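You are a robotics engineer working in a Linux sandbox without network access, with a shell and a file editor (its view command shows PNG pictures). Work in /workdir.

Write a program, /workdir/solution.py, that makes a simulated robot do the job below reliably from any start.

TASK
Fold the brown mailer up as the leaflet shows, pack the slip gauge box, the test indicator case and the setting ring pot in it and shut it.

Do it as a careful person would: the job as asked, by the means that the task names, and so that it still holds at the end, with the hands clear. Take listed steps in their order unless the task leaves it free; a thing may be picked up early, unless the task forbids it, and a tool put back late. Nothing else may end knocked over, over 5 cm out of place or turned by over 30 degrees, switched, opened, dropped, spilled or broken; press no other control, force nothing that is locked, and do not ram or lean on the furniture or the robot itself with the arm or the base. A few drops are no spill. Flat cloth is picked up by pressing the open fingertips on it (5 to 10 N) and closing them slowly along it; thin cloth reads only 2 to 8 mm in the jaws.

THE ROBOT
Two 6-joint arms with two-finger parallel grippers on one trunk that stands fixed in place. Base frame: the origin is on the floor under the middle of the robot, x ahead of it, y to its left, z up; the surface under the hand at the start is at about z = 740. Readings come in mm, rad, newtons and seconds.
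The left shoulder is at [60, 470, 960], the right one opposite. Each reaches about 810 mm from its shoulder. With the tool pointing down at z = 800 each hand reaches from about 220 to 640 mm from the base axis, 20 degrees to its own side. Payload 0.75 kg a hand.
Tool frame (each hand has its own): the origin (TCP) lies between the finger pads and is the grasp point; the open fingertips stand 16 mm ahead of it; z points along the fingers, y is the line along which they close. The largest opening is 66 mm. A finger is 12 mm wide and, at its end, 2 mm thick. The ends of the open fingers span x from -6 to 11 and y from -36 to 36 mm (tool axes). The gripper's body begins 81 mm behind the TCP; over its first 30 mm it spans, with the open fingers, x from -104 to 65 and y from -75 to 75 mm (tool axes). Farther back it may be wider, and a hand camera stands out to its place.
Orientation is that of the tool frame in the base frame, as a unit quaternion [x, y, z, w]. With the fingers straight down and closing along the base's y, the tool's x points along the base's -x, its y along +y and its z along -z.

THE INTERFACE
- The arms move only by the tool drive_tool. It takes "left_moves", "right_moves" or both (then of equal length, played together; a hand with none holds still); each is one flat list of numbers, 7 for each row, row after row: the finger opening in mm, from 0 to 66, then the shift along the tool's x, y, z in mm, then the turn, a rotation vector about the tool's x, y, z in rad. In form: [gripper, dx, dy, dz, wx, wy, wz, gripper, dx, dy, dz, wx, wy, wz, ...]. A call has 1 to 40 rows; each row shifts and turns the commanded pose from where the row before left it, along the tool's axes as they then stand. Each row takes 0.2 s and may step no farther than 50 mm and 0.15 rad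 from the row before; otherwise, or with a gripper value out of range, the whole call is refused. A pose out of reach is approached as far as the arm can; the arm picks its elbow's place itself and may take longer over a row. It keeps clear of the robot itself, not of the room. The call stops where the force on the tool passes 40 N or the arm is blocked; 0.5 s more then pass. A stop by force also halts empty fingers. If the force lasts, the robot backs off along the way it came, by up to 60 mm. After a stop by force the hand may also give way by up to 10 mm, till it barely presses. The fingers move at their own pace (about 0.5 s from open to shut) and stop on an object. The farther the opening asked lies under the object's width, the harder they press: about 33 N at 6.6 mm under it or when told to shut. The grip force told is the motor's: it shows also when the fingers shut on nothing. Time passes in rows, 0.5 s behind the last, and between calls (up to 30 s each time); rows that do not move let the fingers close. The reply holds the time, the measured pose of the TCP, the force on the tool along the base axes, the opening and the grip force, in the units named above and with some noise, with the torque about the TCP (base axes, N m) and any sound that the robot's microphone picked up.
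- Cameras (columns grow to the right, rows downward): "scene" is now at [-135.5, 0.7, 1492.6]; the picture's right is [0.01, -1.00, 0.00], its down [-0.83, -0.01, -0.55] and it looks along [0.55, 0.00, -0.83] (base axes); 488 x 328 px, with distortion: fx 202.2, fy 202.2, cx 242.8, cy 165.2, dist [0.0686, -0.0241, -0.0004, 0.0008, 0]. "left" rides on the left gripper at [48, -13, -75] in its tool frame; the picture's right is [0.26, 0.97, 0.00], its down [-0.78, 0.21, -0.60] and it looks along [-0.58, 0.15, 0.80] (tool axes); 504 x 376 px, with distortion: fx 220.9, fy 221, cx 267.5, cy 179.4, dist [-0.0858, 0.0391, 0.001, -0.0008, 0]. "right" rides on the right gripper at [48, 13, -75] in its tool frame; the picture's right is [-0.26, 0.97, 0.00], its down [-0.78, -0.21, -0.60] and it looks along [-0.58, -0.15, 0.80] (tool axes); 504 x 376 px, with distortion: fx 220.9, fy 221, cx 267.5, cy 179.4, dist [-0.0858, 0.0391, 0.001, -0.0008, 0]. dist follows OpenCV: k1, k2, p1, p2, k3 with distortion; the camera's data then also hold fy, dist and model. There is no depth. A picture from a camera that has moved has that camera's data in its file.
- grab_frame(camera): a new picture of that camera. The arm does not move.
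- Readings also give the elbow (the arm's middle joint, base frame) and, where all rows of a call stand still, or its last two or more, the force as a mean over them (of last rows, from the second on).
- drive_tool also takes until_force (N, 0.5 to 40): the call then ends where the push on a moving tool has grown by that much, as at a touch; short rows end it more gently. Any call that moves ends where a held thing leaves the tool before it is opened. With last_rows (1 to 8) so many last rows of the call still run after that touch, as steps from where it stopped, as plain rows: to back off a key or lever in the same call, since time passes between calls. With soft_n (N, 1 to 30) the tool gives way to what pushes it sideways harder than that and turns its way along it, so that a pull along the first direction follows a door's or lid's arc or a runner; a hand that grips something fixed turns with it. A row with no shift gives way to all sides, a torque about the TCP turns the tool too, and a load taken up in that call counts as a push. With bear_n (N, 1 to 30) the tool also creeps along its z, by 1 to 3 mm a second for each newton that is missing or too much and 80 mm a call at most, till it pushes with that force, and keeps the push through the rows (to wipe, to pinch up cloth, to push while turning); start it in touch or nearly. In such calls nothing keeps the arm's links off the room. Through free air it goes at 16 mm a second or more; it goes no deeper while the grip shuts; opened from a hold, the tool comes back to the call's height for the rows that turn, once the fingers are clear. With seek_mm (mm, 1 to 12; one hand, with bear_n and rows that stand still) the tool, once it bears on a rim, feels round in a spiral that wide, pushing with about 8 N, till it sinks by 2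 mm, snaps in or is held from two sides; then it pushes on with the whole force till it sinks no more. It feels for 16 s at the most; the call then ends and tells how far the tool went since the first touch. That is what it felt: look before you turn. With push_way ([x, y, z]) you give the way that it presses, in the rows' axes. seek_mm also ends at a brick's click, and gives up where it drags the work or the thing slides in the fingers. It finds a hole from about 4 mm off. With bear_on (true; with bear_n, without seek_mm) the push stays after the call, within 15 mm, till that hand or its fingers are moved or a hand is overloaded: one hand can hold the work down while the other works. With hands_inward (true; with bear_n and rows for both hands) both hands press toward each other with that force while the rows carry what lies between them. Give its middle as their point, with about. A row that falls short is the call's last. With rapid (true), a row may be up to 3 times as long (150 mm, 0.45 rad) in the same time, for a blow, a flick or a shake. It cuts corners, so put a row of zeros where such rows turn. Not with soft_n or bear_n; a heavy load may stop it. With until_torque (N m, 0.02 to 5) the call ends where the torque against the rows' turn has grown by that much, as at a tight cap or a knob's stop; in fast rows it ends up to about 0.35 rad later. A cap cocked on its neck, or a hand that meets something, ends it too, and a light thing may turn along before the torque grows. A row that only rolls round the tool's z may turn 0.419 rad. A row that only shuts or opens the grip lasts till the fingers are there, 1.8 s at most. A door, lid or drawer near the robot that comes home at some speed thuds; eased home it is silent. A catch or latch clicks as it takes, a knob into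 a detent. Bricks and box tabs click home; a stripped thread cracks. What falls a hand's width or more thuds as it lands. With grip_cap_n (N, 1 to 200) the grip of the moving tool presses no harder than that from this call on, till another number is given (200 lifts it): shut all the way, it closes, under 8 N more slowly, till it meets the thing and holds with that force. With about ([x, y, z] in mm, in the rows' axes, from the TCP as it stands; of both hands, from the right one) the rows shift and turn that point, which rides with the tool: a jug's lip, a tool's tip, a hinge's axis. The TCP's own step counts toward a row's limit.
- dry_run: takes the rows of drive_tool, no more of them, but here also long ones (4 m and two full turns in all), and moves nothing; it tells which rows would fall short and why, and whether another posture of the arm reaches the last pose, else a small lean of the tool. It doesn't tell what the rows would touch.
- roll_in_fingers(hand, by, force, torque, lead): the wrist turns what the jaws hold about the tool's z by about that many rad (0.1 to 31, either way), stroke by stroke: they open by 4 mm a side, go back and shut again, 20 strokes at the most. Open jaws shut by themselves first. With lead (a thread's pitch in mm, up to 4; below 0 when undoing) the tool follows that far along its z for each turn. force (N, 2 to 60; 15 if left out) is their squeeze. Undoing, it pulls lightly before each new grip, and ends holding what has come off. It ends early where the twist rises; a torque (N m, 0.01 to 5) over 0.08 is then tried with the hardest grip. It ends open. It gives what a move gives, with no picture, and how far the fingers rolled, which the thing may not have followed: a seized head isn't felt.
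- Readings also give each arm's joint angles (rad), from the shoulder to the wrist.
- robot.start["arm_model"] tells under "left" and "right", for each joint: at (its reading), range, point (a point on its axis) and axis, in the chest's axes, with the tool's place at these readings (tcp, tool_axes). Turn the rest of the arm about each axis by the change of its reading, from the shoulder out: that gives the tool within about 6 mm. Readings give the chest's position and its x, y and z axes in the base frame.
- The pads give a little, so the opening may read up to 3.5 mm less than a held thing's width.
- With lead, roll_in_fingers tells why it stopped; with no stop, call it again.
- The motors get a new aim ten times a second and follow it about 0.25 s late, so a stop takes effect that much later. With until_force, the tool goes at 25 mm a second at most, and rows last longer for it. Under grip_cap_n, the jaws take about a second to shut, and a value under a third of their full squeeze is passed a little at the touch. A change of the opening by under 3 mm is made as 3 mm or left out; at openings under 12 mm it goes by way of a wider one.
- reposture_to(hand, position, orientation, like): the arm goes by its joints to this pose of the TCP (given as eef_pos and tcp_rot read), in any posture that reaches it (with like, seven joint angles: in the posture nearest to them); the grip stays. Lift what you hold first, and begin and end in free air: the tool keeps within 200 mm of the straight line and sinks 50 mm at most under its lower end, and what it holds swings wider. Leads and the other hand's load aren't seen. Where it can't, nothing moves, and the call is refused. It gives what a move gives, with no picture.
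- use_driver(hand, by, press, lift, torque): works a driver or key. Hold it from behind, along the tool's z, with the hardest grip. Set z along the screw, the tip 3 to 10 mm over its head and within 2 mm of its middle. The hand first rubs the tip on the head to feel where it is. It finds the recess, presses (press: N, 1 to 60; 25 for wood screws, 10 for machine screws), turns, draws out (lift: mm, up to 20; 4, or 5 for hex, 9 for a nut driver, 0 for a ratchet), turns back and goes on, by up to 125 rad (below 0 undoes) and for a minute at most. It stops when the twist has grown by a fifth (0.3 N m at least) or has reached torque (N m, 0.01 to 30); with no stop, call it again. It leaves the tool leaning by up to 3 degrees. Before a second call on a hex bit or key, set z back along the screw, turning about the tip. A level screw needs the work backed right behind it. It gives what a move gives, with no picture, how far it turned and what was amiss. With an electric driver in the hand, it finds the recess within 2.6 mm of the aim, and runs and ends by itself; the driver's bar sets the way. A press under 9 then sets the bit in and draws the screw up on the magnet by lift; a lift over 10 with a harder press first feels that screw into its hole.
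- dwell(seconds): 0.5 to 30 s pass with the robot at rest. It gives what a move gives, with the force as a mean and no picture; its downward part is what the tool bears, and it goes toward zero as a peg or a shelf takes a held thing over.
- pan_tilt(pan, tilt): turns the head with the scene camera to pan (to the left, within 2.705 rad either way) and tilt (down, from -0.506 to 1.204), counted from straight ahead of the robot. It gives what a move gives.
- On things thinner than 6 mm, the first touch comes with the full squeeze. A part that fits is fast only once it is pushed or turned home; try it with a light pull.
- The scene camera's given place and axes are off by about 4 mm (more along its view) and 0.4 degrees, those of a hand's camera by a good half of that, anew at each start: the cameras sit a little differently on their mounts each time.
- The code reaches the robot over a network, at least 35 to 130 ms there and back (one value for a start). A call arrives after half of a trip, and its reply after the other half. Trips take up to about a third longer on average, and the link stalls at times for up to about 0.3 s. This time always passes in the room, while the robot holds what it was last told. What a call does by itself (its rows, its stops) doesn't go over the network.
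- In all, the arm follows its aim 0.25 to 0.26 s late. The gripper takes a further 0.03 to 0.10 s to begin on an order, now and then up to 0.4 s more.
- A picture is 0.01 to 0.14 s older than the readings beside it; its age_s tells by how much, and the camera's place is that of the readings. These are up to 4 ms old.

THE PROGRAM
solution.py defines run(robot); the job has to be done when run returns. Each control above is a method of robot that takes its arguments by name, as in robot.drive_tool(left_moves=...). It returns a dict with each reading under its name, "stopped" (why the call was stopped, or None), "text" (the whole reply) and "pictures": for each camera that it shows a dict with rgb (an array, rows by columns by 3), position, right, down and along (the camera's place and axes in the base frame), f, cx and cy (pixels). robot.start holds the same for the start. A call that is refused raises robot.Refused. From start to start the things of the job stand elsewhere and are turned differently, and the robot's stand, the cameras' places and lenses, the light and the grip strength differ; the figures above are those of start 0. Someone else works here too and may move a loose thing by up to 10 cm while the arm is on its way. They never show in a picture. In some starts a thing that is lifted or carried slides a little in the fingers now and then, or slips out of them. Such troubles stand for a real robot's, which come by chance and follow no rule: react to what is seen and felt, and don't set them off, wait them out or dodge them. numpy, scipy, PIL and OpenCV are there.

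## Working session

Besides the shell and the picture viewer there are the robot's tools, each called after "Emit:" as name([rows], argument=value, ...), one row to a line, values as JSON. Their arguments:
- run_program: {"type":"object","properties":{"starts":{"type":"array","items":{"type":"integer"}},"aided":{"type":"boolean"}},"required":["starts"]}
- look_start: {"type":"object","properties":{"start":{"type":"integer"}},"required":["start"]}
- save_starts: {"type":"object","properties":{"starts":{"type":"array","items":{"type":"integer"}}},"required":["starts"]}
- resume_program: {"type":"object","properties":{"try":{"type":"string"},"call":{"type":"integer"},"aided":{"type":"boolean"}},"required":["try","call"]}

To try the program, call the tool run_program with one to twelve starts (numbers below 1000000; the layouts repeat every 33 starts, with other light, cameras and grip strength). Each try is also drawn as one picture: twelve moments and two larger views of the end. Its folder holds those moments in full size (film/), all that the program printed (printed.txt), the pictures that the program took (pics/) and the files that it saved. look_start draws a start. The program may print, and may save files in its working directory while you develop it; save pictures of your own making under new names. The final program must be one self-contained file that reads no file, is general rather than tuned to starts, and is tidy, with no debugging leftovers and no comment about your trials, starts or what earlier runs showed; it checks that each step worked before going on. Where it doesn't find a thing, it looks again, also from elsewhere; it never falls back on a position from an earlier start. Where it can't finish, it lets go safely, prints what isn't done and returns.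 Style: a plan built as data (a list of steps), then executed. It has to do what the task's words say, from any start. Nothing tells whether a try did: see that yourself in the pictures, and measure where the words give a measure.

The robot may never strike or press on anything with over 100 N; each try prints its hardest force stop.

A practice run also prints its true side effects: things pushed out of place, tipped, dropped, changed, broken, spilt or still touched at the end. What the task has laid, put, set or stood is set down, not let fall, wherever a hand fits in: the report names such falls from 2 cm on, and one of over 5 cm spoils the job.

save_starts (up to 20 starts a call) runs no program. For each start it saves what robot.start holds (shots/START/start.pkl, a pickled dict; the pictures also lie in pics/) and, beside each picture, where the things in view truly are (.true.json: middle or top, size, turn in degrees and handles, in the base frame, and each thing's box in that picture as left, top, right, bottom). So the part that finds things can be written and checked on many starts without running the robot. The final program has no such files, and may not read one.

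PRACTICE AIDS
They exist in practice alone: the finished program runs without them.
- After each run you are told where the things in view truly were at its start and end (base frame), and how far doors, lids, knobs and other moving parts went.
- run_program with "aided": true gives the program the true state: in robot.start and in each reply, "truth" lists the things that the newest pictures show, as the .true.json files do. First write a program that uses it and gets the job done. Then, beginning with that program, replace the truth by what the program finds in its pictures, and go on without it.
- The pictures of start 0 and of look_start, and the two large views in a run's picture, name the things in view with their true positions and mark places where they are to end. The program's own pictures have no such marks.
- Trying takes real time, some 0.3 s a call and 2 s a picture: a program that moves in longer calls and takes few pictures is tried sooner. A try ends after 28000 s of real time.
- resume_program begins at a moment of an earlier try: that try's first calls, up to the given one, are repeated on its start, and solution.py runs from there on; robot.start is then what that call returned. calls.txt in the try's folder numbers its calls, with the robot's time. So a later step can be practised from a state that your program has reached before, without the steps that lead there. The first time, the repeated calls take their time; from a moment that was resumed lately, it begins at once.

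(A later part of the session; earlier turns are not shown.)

```bash
cd /workdir; ls; ls src dev; wc -l src/* dev/*.py | tail -80
```

```text
__pycache__
dev
pics
runs
shots
solution.py
src
start0
dev:
b.sh
base.py
bot.py
cal24.py
coll.py
e1.py
e10.py
e11.py
e12.py
e13.py
e14.py
e15.py
e16.py
e17.py
e18.py
e19.py
e2.py
e20.py
e21.py
e22.py
e23.py
e24.py
e25.py
e26.py
e27.py
e28.py
e29.py
e3.py
e30.py
e31.py
e32.py
e33.py
e34.py
e4.py
e5.py
e6.py
e7.py
e8.py
e9.py
fake.py
fk.py
flat.py
lg.py
lib1.py
lib2.py
mk.sh
model.py
mont.py
plan.py
pq.sh
pr.sh
pw.sh
s1.py
s1a.py
s2.py
s3.py
s4.py
s5.py
s6.py
s7.py
tr.py
txt.py

src:
d_dev.py
p1_geometry.py
p2_arms.py
p3_mailer.py
x1.py
    46 src/d_dev.py
   130 src/p1_geometry.py
   307 src/p2_arms.py
    63 src/p3_mailer.py
    29 src/x1.py
    66 dev/base.py
   118 dev/bot.py
     2 dev/cal24.py
    58 dev/coll.py
    19 dev/e1.py
    15 dev/e10.py
    16 dev/e11.py
     3 dev/e12.py
     8 dev/e13.py
    10 dev/e14.py
    10 dev/e15.py
    15 dev/e16.py
     7 dev/e17.py
    12 dev/e18.py
    20 dev/e19.py
    18 dev/e2.py
     3 dev/e20.py
     3 dev/e21.py
     3 dev/e22.py
     9 dev/e23.py
    10 dev/e24.py
     2 dev/e25.py
    15 dev/e26.py
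     3 dev/e27.py
     3 dev/e28.py
     8 dev/e29.py
    23 dev/e3.py
     3 dev/e30.py
     4 dev/e31.py
     4 dev/e32.py
     6 dev/e33.py
     2 dev/e34.py
    34 dev/e4.py
    11 dev/e5.py
     9 dev/e6.py
    19 dev/e7.py
    16 dev/e8.py
    14 dev/e9.py
    32 dev/fake.py
    28 dev/fk.py
    43 dev/flat.py
     6 dev/lg.py
    26 dev/lib1.py
    62 dev/lib2.py
    20 dev/model.py
    24 dev/mont.py
    47 dev/plan.py
    49 dev/s1.py
    13 dev/s1a.py
    14 dev/s2.py
    17 dev/s3.py
    17 dev/s4.py
    32 dev/s5.py
    57 dev/s6.py
    29 dev/s7.py
     9 dev/tr.py
     7 dev/txt.py
  1708 total
```

```bash
cd /workdir; cat src/p1_geometry.py src/p2_arms.py
```

```text
"""Folds the brown mailer, packs the three gauges in it and shuts it.

Lengths are in mm, forces in N, moments in N mm, hinge and aiming angles in degrees and joint angles
in rad. The mailer's frame has its origin on the bench under the middle of the base, x to the right,
y toward the lid and z up. The job itself is the list PLAN at the end of the file.
"""
import itertools
from collections import namedtuple

import cv2
import numpy as np
from scipy import ndimage, optimize
from scipy.spatial.transform import Rotation


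# ---------------------------------------------------------------------------------------- geometry

X, Y, UP = np.eye(3)
ZERO = np.zeros(3)
BENCH = 740.0
ramp = np.interp


class Setback(Exception):
    """Something did not go as it should; the step is looked at again and repeated."""


def vec(*values):
    return np.array(values, float)


def sin(degrees):
    return np.sin(np.radians(degrees))


def cos(degrees):
    return np.cos(np.radians(degrees))


def norm(v):
    return np.linalg.norm(v, axis=-1)


def unit(v):
    return np.asarray(v, float) / norm(v)[..., None]


def wrap(degrees, period=360):
    return (degrees + period / 2) % period - period / 2


def pose(rotation=None, position=ZERO):
    T = np.eye(4)
    if rotation is not None:
        T[:3, :3] = rotation
    T[:3, 3] = position
    return T


def twist(turn, position=ZERO):
    """The pose given by a rotation vector in rad and a shift."""
    return pose(cv2.Rodrigues(np.array(turn, float))[0], position)


def turn_of(T):
    return Rotation.from_matrix(T[:3, :3]).as_rotvec()


def inverse(T):
    return pose(T[:3, :3].T, -T[:3, :3].T @ T[:3, 3])


def apply(T, points):
    return np.asarray(points, float) @ T[:3, :3].T + T[:3, 3]


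def shifted(T, shift):
    return pose(T[:3, :3], T[:3, 3] + shift)


def hinged(point, axis, degrees):
    """The turn about a line."""
    T = twist(unit(axis) * np.radians(degrees))
    return shifted(T, point - apply(T, point))


def between(T0, T1, share):
    return shifted(T0 @ twist(share * turn_of(inverse(T0) @ T1)), share * (T1 - T0)[:3, 3])


def on_bench(x, y, yaw):
    return twist(np.radians(yaw) * UP, (x, y, BENCH))


def place_of(T):
    """x, y and yaw of a pose on the bench."""
    return vec(T[0, 3], T[1, 3], np.degrees(np.arctan2(T[1, 0], T[0, 0])))


def heading(azimuth, dip):
    return vec(cos(azimuth) * cos(dip), sin(azimuth) * cos(dip), -sin(dip))


TIP = vec(3, 0, 16)


def tool(point, along, camera_side, tip=TIP):
    """The tool pose that points one way, has its camera on a given side and its tip at a point."""
    z = unit(along)
    y = unit(np.cross(z, camera_side))
    R = np.column_stack([np.cross(y, z), y, z])
    return pose(R, point - R @ tip)


def aim(point, azimuth, dip, roll=0, tip=TIP, side=1):
    """The tool pose by its angles; roll 0 has the camera underneath, side -1 mirrors in x."""
    azimuth = azimuth if side > 0 else 180 - azimuth
    along = heading(azimuth, dip)
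    camera_side = apply(hinged(ZERO, along, roll * side), heading(azimuth, dip + 90))
    return tool(vec(side, 1, 1) * point, along, camera_side, tip)


def finger(T, toward, grip):
    """In tool axes, the tip of the finger that lies toward a direction."""
    return TIP + Y * grip / 2 * np.sign(T[:3, 1] @ toward)


def with_finger(T, toward, grip, point):
    """The tool turned as T with the tip of the finger that lies toward a direction at a point."""
    return shifted(T, point - apply(T, finger(T, toward, grip)))


# ---------------------------------------------------------------------------------------- the arms

LOW = vec(-3.05, -1.815, 0.035, -3.05, -1.83, -3.05)
HIGH = vec(3.05, 1.22, 3.106, 3.05, 2.199, 3.05)
ELBOW = vec(59.55, 0, 300)
FOREARM, HAND = 300.0, 199.7
MASSES = vec(0, 0.79, 0.32, 0.41, 0.11, 0.85)
MASS_CENTRES = vec((0, 0, 0), (20, 0, 200), (0, 0, 105), (0, 0, 50), (0, 0, 45), (-15, 0, -100))
COMPLIANCE = vec(15, 3.3, 3.8, 10, 7, 40) / 1000
FINGER_BALLS = ((3, 2, 10, 6), (0, 6, -6, 11), (-2, 11, -28, 18), (-5, 15, -58, 25))
HAND_BALLS = [(-5, y, -97, 34) for y in (-50, -17, 17, 50)] + [
    (-72, 0, -130, 42), (42, 0, -91, 33), (0, 0, -135, 46), (0, 0, -190, 46)]

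# A point of a path: the tool's pose, the force that it is to exert there, and the finger opening.
Way = namedtuple('Way', 'pose force grip', defaults=(ZERO, None))


class Arm:
    """One arm: its kinematics, its calibration and where it has been sent."""

    def __init__(self, rig, name, side):
        self.rig, self.name, self.side = rig, name, side
        self.shoulder = vec(60, 470 * side, 960)
        self.lens_mount = tool(vec(47.6, -12.7 * side, -75), vec(-0.5764, 0.153 * side, 0.8027),
                               vec(0.2566 * side, 0.9665, 0), ZERO)
        self.offsets = np.zeros(6)      # the true joint angles less their readings
        self.mount_error = np.eye(4)
        self.grip = 66.0
        self.rest()

    def links(self, q):
        s = self.side
        joints = ((-s * UP, self.shoulder), (Y, ZERO), (Y, ELBOW), (-s * UP, 200 * UP),
                  (Y, (FOREARM - 200) * UP), (-s * UP, HAND * UP))
        frames = [twist(axis * angle, at) for (axis, at), angle in zip(joints, q)]
        return list(itertools.accumulate(frames, np.matmul))

    def forward(self, q):
        return self.links(q)[-1]

    def solve(self, T, near=None, wrist=1):
        """The joint angles for a pose: those nearest to given ones, or with the wrist bent one way."""
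        w = T[:3, 3] - HAND * T[:3, 2] - self.shoulder
        upper = norm(ELBOW)
        c = (w @ w - upper ** 2 - FOREARM ** 2) / (2 * upper * FOREARM)
        if abs(c) > 1:
            return None
        yaw, bend, lead = np.arctan2(w[1], w[0]), np.arccos(c), np.arctan2(ELBOW[0], ELBOW[2])
        lift = (np.arctan2(norm(w[:2]), w[2]) - lead
                - np.arctan2(FOREARM * np.sin(bend), upper + FOREARM * c))
        M = (twist(yaw * UP) @ twist((lift + bend + lead) * Y)).T @ T
        s = self.side
        both = [vec(-s * yaw, lift, bend + lead, -s * np.arctan2(k * M[1, 2], k * M[0, 2]),
                    k * np.arccos(np.clip(M[2, 2], -1, 1)), -s * np.arctan2(k * M[2, 1], -k * M[2, 0]))
                for k in (wrist, -wrist)]
        return both[0] if near is None else min(both, key=lambda q: np.abs(q - near).sum())

    def margin(self, q):
        """How far true joint angles are from their limits and from the stretched arm."""
        if q is None:
            return -1.0
        q = q - self.offsets
        return min((q - LOW).min(), (HIGH - q).min(), q[2] - 0.4)

    def aim_for(self, q, force):
        """The joint command under which the soft joints rest at q while the tip exerts a force."""
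        links = self.links(q)
        s = self.side
        axes = vec(*(T[:3, 1] if i in (1, 2, 4) else -s * T[:3, 2] for i, T in enumerate(links)))
        origins = vec(*(T[:3, 3] for T in links))
        moments = vec(*(m * apply(T, c) for m, T, c in zip(MASSES, links, MASS_CENTRES)))
        levers = np.cumsum(moments[::-1], 0)[::-1] - np.cumsum(MASSES[::-1])[::-1, None] * origins
        weight = (np.cross(levers / 1000, -9.81 * UP) * axes).sum(1)
        strained = q + COMPLIANCE * (np.cross(axes, apply(links[-1], TIP) - origins) @ force) / 1000
        self.drag = np.clip(self.drag + (strained - self.strained) / 0.002, -1, 1)
        self.strained = strained
        sag = vec(1, 0, 8, 0, 0, 1) + vec(0, 2.3, 0, 10, 8, 40) * weight
        friction = vec(1.7, 5 + 1.1 * abs(weight[1]), 6.4, 3.8, 4, 2.2)
        self.q, self.force = q, force
        self.command = self.forward(strained + (self.drag * friction - sag) / 1000 + self.trim)
        return self.command

    def reading(self):
        """The joint readings, refined by the reading of the tool's position."""
        reply = self.rig.reply
        q = np.delete(vec(*reply[self.name + '_joint angles']), 2)
        finer = self.solve(pose(self.forward(q)[:3, :3], reply[self.name + '_eef_pos']), q)
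        return q if finer is None or np.abs(finer - q).max() > 0.006 else finer

    def rest(self):
        """Takes the measured pose for the commanded one, as the robot does after a stop."""
        self.q = self.strained = self.reading()
        self.drag, self.trim, self.force = np.zeros(6), np.zeros(6), ZERO
        self.command = self.forward(self.q)

    def learn(self, share=1.0):
        """Corrects the coming commands by how far the arm now rests from where it was sent."""
        self.trim = self.trim + share * (self.q - self.reading())

    @property
    def goal(self):
        return inverse(self.rig.frame) @ self.forward(self.q + self.offsets)

    @property
    def at(self):
        return inverse(self.rig.frame) @ self.forward(self.reading() + self.offsets)

    @property
    def width(self):
        return self.rig.reply[self.name + '_grip_width']

    @property
    def other(self):
        return self.rig.right if self.side > 0 else self.rig.left

    def balls(self, q, grip):
        """Balls (x, y, z, radius) that cover the hand and the forearm."""
        links = self.links(q)
        fingers = [(x, k * (grip / 2 + y), z, r) for k in (-1, 1) for x, y, z, r in FINGER_BALLS]
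        hand, forearm = vec(*fingers, *HAND_BALLS), vec(*((0, 0, z, 42) for z in range(0, 241, 60)))
        hand[:, :3], forearm[:, :3] = apply(links[5], hand[:, :3]), apply(links[2], forearm[:, :3])
        return np.vstack([hand, forearm])

    def move(self, *ways, grip=None, **options):
        if grip is not None:
            self.grip = grip
        self.rig.move({self: ways}, **options)

    def set_grip(self, grip):
        """Opens or shuts the fingers where the hand stands and gives the opening that they reach."""
        self.move(Way(self.goal, self.rig.frame[:3, :3].T @ self.force), grip=grip, settle=3)
        return self.width

    def jump(self, q):
        """Goes by the joints to true joint angles; this also sets the command absolutely."""
        self.trim = np.zeros(6)
        T = self.aim_for(q - self.offsets, ZERO)
        self.rig.call('reposture_to', hand=self.name, position=T[:3, 3].tolist(),
                      orientation=Rotation.from_matrix(T[:3, :3]).as_quat().tolist(),
                      like=np.insert(self.q, 2, 0).tolist())

    def raised(self, q, height):
        """Joint angles on the way straight up from q, drawn in where the arm would be too short."""
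        T, path = self.forward(q), [q]
        inward = unit((self.shoulder - T[:3, 3]) * (1, 1, 0))
        for z in np.arange(30, height + 1, 30):
            options = (self.solve(shifted(T, z * UP + d * inward), path[-1]) for d in (0, z / 2))
            step = next((o for o in options if self.margin(o) > 0 and abs(o - path[-1]).max() < 0.5
                         and o[4] * np.sign(q[4]) > min(0.15, abs(q[4]))), None)
            if step is None:
                return None
            path.append(step)
        return path

    def route(self, goal, grip):
        """A way to true joint angles that keeps clear: up, across by the joints, and down."""
        start = self.q + self.offsets
        other = self.other.balls(self.other.q + self.other.offsets, self.other.grip)
        ups = {h: self.raised(start, h) for h in (0, 60, 120, 210)}
        downs = {h: self.raised(goal, h) for h in (0, 60, 120, 210)}
        aside = self.solve(aim((300, 330 * self.side, 1060), -25 * self.side, 70))
        best, best_room = None, -8
        for up, down, detour in sorted(itertools.product(ups, downs, (0, 400)), key=sum):
            if ups[up] is None or downs[down] is None:
                continue
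            across = [ups[up][-1], *([aside] if detour else []), downs[down][-1]]
            steps = (np.linspace(a, b, 14)[1:] for a, b in zip(across, across[1:]))
            path = np.vstack([ups[up], *steps, downs[down][::-1]])
            balls = vec(*(self.balls(q, grip) for q in path))
            room = self.rig.room(balls, other)
            gone = np.r_[0, np.cumsum(norm(np.diff(balls[..., :3], axis=0)).mean(1))]
            wanted = np.minimum(20, np.minimum(room[0] + gone / 6, room[-1] + (gone[-1] - gone) / 6) - 3)
            if (room - wanted).min() > best_room:
                best, best_room = (ups[up], across, downs[down][::-1]), (room - wanted).min()
            if best_room >= 0:
                break
        if best is None:
            raise Setback(f'the {self.name} hand has no clear way')
        return best

    def travel(self, T, grip=None, wrist=1):
        """Goes through free air to a pose."""
        goal = self.solve(self.rig.frame @ T, wrist=wrist)
        if self.margin(goal) < 0:
            raise Setback(f'the {self.name} hand cannot reach')
        grip = self.grip if grip is None else grip
        up, across, down = self.route(goal, max(grip, self.grip, self.width))
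        self.trim = np.zeros(6)
        pending = up[1:]
        for a, b in zip(across, across[1:]):
            if a[4] * b[4] > 0 and min(abs(a[4]), abs(b[4])) > 0.25:
                A, B = self.forward(a), self.forward(b)
                rows = max(norm(turn_of(inverse(A) @ B)) / 0.2, norm((A - B)[:3, 3]) / 60,
                           np.abs(a - b).max() / 0.22)
                pending += list(np.linspace(a, b, int(rows) + 2)[1:])
            else:
                self.follow(pending, grip)
                self.jump(b)
                pending = []
        self.follow(pending + down[1:], grip)

    def follow(self, path, grip):
        if path or grip != self.grip:
            poses = [inverse(self.rig.frame) @ self.forward(q) for q in path]
            self.move(*poses or [self.goal], grip=grip, step=42, turn=0.13)


class Rig:
    """Both arms. Paths are given in the frame self.frame."""

    def __init__(self, robot):
        self.robot, self.reply = robot, robot.start
        self.frame = np.eye(4)
        self.obstacles = []     # functions that give the distance of points from a thing
        self.clicks = 0
        self.left, self.right = Arm(self, 'left', 1), Arm(self, 'right', -1)
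        self.arms = (self.left, self.right)

    def call(self, name, **arguments):
        try:
            reply = getattr(self.robot, name)(**arguments)
        except self.robot.Refused as refusal:
            for arm in self.arms:
                arm.rest()
            raise Setback(f'refused: {refusal}')
        DEV.called(self, name, arguments, reply)  #dev
        if 'left_eef_pos' in reply:
            self.reply = reply
        self.clicks += sum(line.count('click') for line in reply['text'].splitlines() if 'heard' in line)
        return reply

    def wait(self, seconds):
        self.call('dwell', seconds=seconds)

    def room(self, balls, other):
        """For each set of balls, its least distance from the bench, the stand and everything else."""
        centres = balls[..., :3]
        stand = np.hypot(np.maximum(centres[..., 0] - 165, 0), np.maximum(centres[..., 2] - 850, 0))
        distances = [centres[..., 2] - BENCH - 15, stand,
                     (norm(centres[..., None, :] - other[:, :3]) - other[:, 3]).min(-1)]
        distances += [distance(centres) for distance in self.obstacles]
        return (np.min(distances, 0) - balls[..., 3]).min(-1)

    def commands(self, paths, step, turn):
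        """For each row, each arm's opening and commanded pose; the arms keep in time."""
        rows = []
        for i in range(max(map(len, paths.values()))):
            legs, count = {}, 1
            for arm, ways in paths.items():
                way = ways[min(i, len(ways) - 1)]
                way = way if isinstance(way, Way) else Way(way)
                a = Way(arm.forward(arm.q + arm.offsets), arm.force, arm.grip)
                b = Way(self.frame @ way.pose, self.frame[:3, :3] @ way.force,
                        arm.grip if way.grip is None else way.grip)
                legs[arm] = a, b
                count = max(count, norm((a.pose - b.pose)[:3, 3]) / step, norm(a.force - b.force) / 4,
                            norm(turn_of(inverse(a.pose) @ b.pose)) / turn)
            done = 0
            while done < 1 - 1e-9:
                for part in (1, 2, 4, 8, 16):
                    share = min(1, done + 1 / np.ceil(count - 1e-6) / part)
                    joints = {arm: arm.solve(between(a.pose, b.pose, share), arm.q)
                              for arm, (a, b) in legs.items()}
                    for arm, q in joints.items():
                        if arm.margin(q) < 0:
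                            raise Setback(f'the {arm.name} hand cannot follow its path')
                    if all(abs(q - arm.offsets - arm.q).max() < 0.25 for arm, q in joints.items()):
                        break
                done = share
                for arm, (a, b) in legs.items():
                    arm.grip = a.grip + (b.grip - a.grip) * share
                    arm.aim_for(joints[arm] - arm.offsets, a.force + (b.force - a.force) * share)
                rows.append({arm: (arm.grip, arm.command) for arm in self.arms})
        return rows

    def move(self, paths, step=34.0, turn=0.11, settle=0, carrying=False):
        """Moves one or both arms along lists of poses or Ways."""
        before = {arm: dict(vars(arm)) for arm in self.arms}
        try:
            rows = self.commands(paths, step, turn)
        except Setback:
            for arm in self.arms:
                vars(arm).update(before[arm])
            raise
        rows += rows[-1:] * settle
        told, moving = {arm: before[arm]['command'] for arm in self.arms}, list(paths)
        while rows:
            moves = {}
            for arm in moving:
                moves[arm.name + '_moves'] = numbers = []
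                for row in rows[:40]:
                    grip, command = row[arm]
                    change, told[arm] = inverse(told[arm]) @ command, command
                    numbers += map(float, (np.clip(grip, 0, 66), *change[:3, 3], *turn_of(change)))
            reply = self.call('drive_tool', **moves)
            stopped = reply['stopped'] or ''
            if 'left the tool' in stopped and not carrying:
                rows = rows[int(stopped.split('row ')[1].split()[0].strip(':')) - 1:]
                told, moving = {arm: arm.forward(arm.reading()) for arm in self.arms}, self.arms
            elif stopped or 'out of reach' in reply['text']:
                for arm in self.arms:
                    arm.rest()
                raise Setback(stopped.split(';')[0] or 'a pose was out of reach')
            else:
                rows = rows[40:]
```

```bash
cd /workdir; cat src/p3_mailer.py src/d_dev.py src/x1.py dev/b.sh dev/fk.py
```

```text
# -------------------------------------------------------------------------------------- the mailer

CARD = 3.0
SIDES = {-1: 'left', 1: 'right'}
Panel = namedtuple('Panel', 'parent point axis outline')


def mailer_panels():
    """The flat blank: each panel with its parent, its crease and its outline."""
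    def across(parent, y, half):
        return Panel(parent, vec(0, y, CARD / 2), X * np.sign(y),
                     vec(*half, *((-u, v) for u, v in half[::-1] if u)))

    def along(parent, side, x, outline):
        return Panel(parent, vec(side * x, 0, CARD / 2), -side * Y, vec(*outline) * (side, 1))

    panels = {
        'base': across(None, 1, [(98, -56.5), (98, 56.5)]),
        'front': across('base', -56.5, [(0, -99.3), (7.4, -102.5), (10.5, -109.6), (95, -109.6),
                                        (95, -56.5)]),
        'back': across('base', 56.5, [(95, 56.5), (95, 109.5)]),
        'lid': across('back', 109.5, [(87, 109.5), (87, 219)]),
        'tuck': across('lid', 219, [(82, 219), (82, 246), (80.5, 253), (76.5, 259.5), (70.5, 263.7),
                                    (63, 265)])}
    ear = vec((95, 58), (146.4, 62), (146.4, 92), (123, 105.2), (95, 108))
    wing = [(87, 112), (99, 115.7), (106, 121.4), (114, 130), (122, 142), (130.5, 158), (130.5, 197.5),
            (87, 212)]
    inner = [(158.2, 54), (208.5, 51), (208.5, 40), (211, 39), (211, 20), (208.5, 19)]
    for s, side in SIDES.items():
        panels.update({
            f'{side} front ear': along('front', s, 95, ear * (1, -1)),
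            f'{side} back ear': along('back', s, 95, ear),
            f'{side} wing': along('lid', s, 87, wing),
            f'{side} outer': along('base', s, 98.3, [(98.3, -54.5), (151.3, -54.5), (151.3, 54.5),
                                                     (98.3, 54.5)]),
            f'{side} top': along(f'{side} outer', s, 151.3, [(151.3, -54), (158.2, -54), (158.2, 54),
                                                             (151.3, 54)]),
            f'{side} inner': along(f'{side} top', s, 158.2, inner + [(u, -v) for u, v in inner[::-1]])})
    return panels


PANELS = mailer_panels()
CREASES = list(PANELS)[1:]


def folded(angles, place=np.eye(4)):
    """Each panel's frame (in which it has the flat blank's coordinates) at given crease angles."""
    frames = {'base': place}
    for name in CREASES:
        parent, point, axis, _ = PANELS[name]
        angle = angles.get(name, 0)
        frames[name] = frames[parent] @ hinged(point, axis, angle) if angle else frames[parent]
    return frames


def card_distance(frames, points):
    distances = []
    for name, frame in frames.items():
        p, outline = apply(inverse(frame), points), PANELS[name].outline
        distances.append(norm(p - np.clip(p, (*outline.min(0), 0), (*outline.max(0), CARD))))
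    return np.min(distances, 0)


import pickle, time, traceback, base64, zlib
np.set_printoptions(precision=1, suppress=True, linewidth=200)
TRUE = {'front': 'front wall', 'back': 'back wall', 'lid': 'lid', 'tuck': 'tuck flap'}
for _s in ('left', 'right'):
    TRUE.update({f'{_s} {a}': f'{_s} {b}' for a, b in (('front ear', 'front ear'), ('back ear', 'back ear'), ('wing', 'lid wing'), ('outer', 'outer wall'), ('top', 'wall top'), ('inner', 'inner wall'))})
SHORT = {k: ''.join(w[0] for w in k.split()) if ' ' in k else k[0].upper() for k in TRUE}


class Dev:
    def __init__(s):
        s.n = 0; s.log = []; s.pics = []; s.truth = {}; s.fresh = []; s.t0 = time.time(); s.snaps = []; s.stamp = {}

    def note(s, r):
        if r.get('truth'):
            s.fresh = [t['name'].replace('brown mailer ', '') for t in r['truth']]
            for n, t in zip(s.fresh, r['truth']): s.truth[n] = t; s.stamp[n] = s.n

    def called(s, rig, name, k, r):
        s.n += 1; s.note(r)
        s.log.append((s.n, name, k, {a: b for a, b in r.items() if a != 'pictures'}, time.time() - s.t0, time.process_time()))
        if name == 'grab_frame':
            s.pics.append(dict(r['pictures'][k['camera']], cam=k['camera'], n=s.n, tag='', r={a: b for a, b in rig.reply.items() if a != 'pictures'},
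                               q={a.name: a.reading() for a in rig.arms}, truth=dict(s.truth), fresh=list(s.fresh), stamp=dict(s.stamp)))

    def place(s):
        t = s.truth['brown mailer']; return on_bench(*t['centre'][:2], t['yaw'])

    def angles(s, fresh=False):
        return {k: s.truth[n]['now'] for k, n in TRUE.items() if n in s.truth and (not fresh or n in s.fresh)}

    def st(s, tag, arm, tip=TIP):
        if 'brown mailer' not in s.truth: return print(s.n, tag, arm.name[0], apply(arm.at, tip), 'g', arm.width)
        B = arm.rig.frame; P = inverse(B) @ s.place(); snd = [l for l in arm.rig.reply['text'].split('\n') if 'heard' in l]
        F = B[:3, :3].T @ vec(*arm.rig.reply[arm.name + '_wrist_force'])
        f = lambda v: ','.join('%.0f' % x for x in v)
        print(f"{s.n} {tag} {arm.name[0]} {f(apply(arm.at, tip))} e{f(apply(arm.at, tip) - apply(arm.goal, tip))} F{f(F)} g{arm.width} box{f(place_of(P))} t{s.truth['brown mailer']['tilt']}",
              ' '.join(f'{SHORT[k]}={v:.0f}' for k, v in s.angles(True).items() if abs(v) > 1.5), *snd)

    def save(s):
        pickle.dump(dict(log=s.log, pics=s.pics, snaps=s.snaps), open('log.pkl', 'wb'))
        print('real %.0f s, cpu %.0f s, calls %d, pics %d' % (time.time() - s.t0, time.process_time(), s.n, len(s.pics)), '\n' * 3 + ' ' * 2500)


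DEV = Dev()


def view_pose(arm, target, swing, dip, roll, distance):
    d = target - arm.shoulder
    for less in range(0, 50, 5):
        T = aim(ZERO, np.degrees(np.arctan2(d[1], d[0])) + swing * arm.side * (1 - less / 60), dip - less, roll * arm.side)
        ray = T[:3, :3] @ unit(vec(-0.245, 0.06 * arm.side, 0.966))
        T = shifted(T, target - distance * ray - apply(T, arm.lens_mount[:3, 3]))
        q = arm.solve(T)
        if arm.margin(q) > 0.1 and q[2] > 0.75 and T[2, 3] > 850 and abs(q[4]) > .2: return T


def run(robot):
    rig = Rig(robot); DEV.note(robot.start)
    try:
        park = lambda a: aim((330, 560 * a.side, 1020), 15 * a.side, 85)
        for a in rig.arms: a.jump(a.solve(park(a)))
        print(rig.reply['time_s'], time.time() - DEV.t0)
        rig.call('pan_tilt', pan=0, tilt=0.88); rig.call('grab_frame', camera='scene'); B = DEV.place()
        for a in rig.arms:
            for v in ((0, 75, 0, 340), (-40, 60, -70, 330), (0, 88, -130, 300), (40, 60, -30, 330), (0, 50, 0, 380), (40, 75, 70, 280), (0, 88, 130, 300), (-40, 55, 60, 330), (0, 60, -100, 260), (-60, 65, 0, 300)):
                T = view_pose(a, apply(B, (0, 30, 0)), *v)
                if T is None: print('no', a.name, v); continue
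                try: a.travel(T)
                except Setback as e: print(e); continue
                rig.call('grab_frame', camera=a.name); print(a.name, v, T[:3, 3], (a.q - a.reading()) * 1000, rig.reply['time_s'], '%.0f' % (time.time() - DEV.t0))
            a.travel(park(a))
    except Exception: traceback.print_exc(file=__import__('sys').stdout)
    finally: DEV.save()
#!/bin/bash
# b.sh extra-files... : dev build
cd /workdir/src; cat p1_*.py p2_*.py p3_*.py $(ls p4_*.py p5_*.py p6_*.py p7_*.py p8_*.py 2>/dev/null) d_dev.py "$@" > ../solution.py; python3 -m py_compile ../solution.py
"""offline dry run of solution.py from a saved start: fk.py START"""
import sys,pickle,json,glob,numpy as np,os
ns={}; exec(open('/workdir/solution.py').read(),ns); globals().update({k:v for k,v in ns.items() if k[0]!='_'})
class Fake:
    class Refused(Exception): pass
    def __init__(s,n):
        s.start=pickle.load(open(f'/workdir/shots/{n}/start.pkl','rb')); s.start['truth']=json.load(open(f'/workdir/shots/{n}/pics/000_scene.true.json'))['things']
        s.rig=Rig(s); s.q={a.name:a.reading() for a in s.rig.arms}; s.T={a.name:a.forward(a.reading()) for a in s.rig.arms}; s.g={'left':66,'right':66}; s.t=0
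    def rep(s):
        r=dict(s.start,stopped=None,text='',time_s=round(s.t,1))
        for a in s.rig.arms:
            h=a.name; q=a.solve(s.T[h],s.q[h])
            if q is None: raise RuntimeError('cmd unreachable')
            if np.abs(q-s.q[h]).max()>.5: print('JUMP',h,q,s.q[h])
            s.q[h]=q; r[h+'_joint angles']=np.insert(q,2,0); r[h+'_eef_pos']=s.T[h][:3,3]; r[h+'_grip_width']=s.g[h]
        return r
    def drive_tool(s,**k):
        for h in ('left','right'):
            for row in np.reshape(k.get(h+'_moves',[]),(-1,7)):
                assert np.linalg.norm(row[1:4])<=50 and np.linalg.norm(row[4:])<=0.15,(h,row)
                s.T[h]=s.T[h]@twist(row[4:],row[1:4]); s.g[h]=row[0]; s.rep()
        s.t+=.5+max(len(v) for a,v in k.items() if 'moves' in a)/35
        return s.rep()
    def reposture_to(s,hand,position,orientation,like):
        s.T[hand]=pose(Rotation.from_quat(orientation).as_matrix(),position); s.q[hand]=np.delete(np.array(like),2); s.t+=3; return s.rep()
    def __getattr__(s,n): return lambda **k: s.rep()
if __name__=='__main__':
    os.chdir('/tmp'); run(Fake(int(sys.argv[1])))
```

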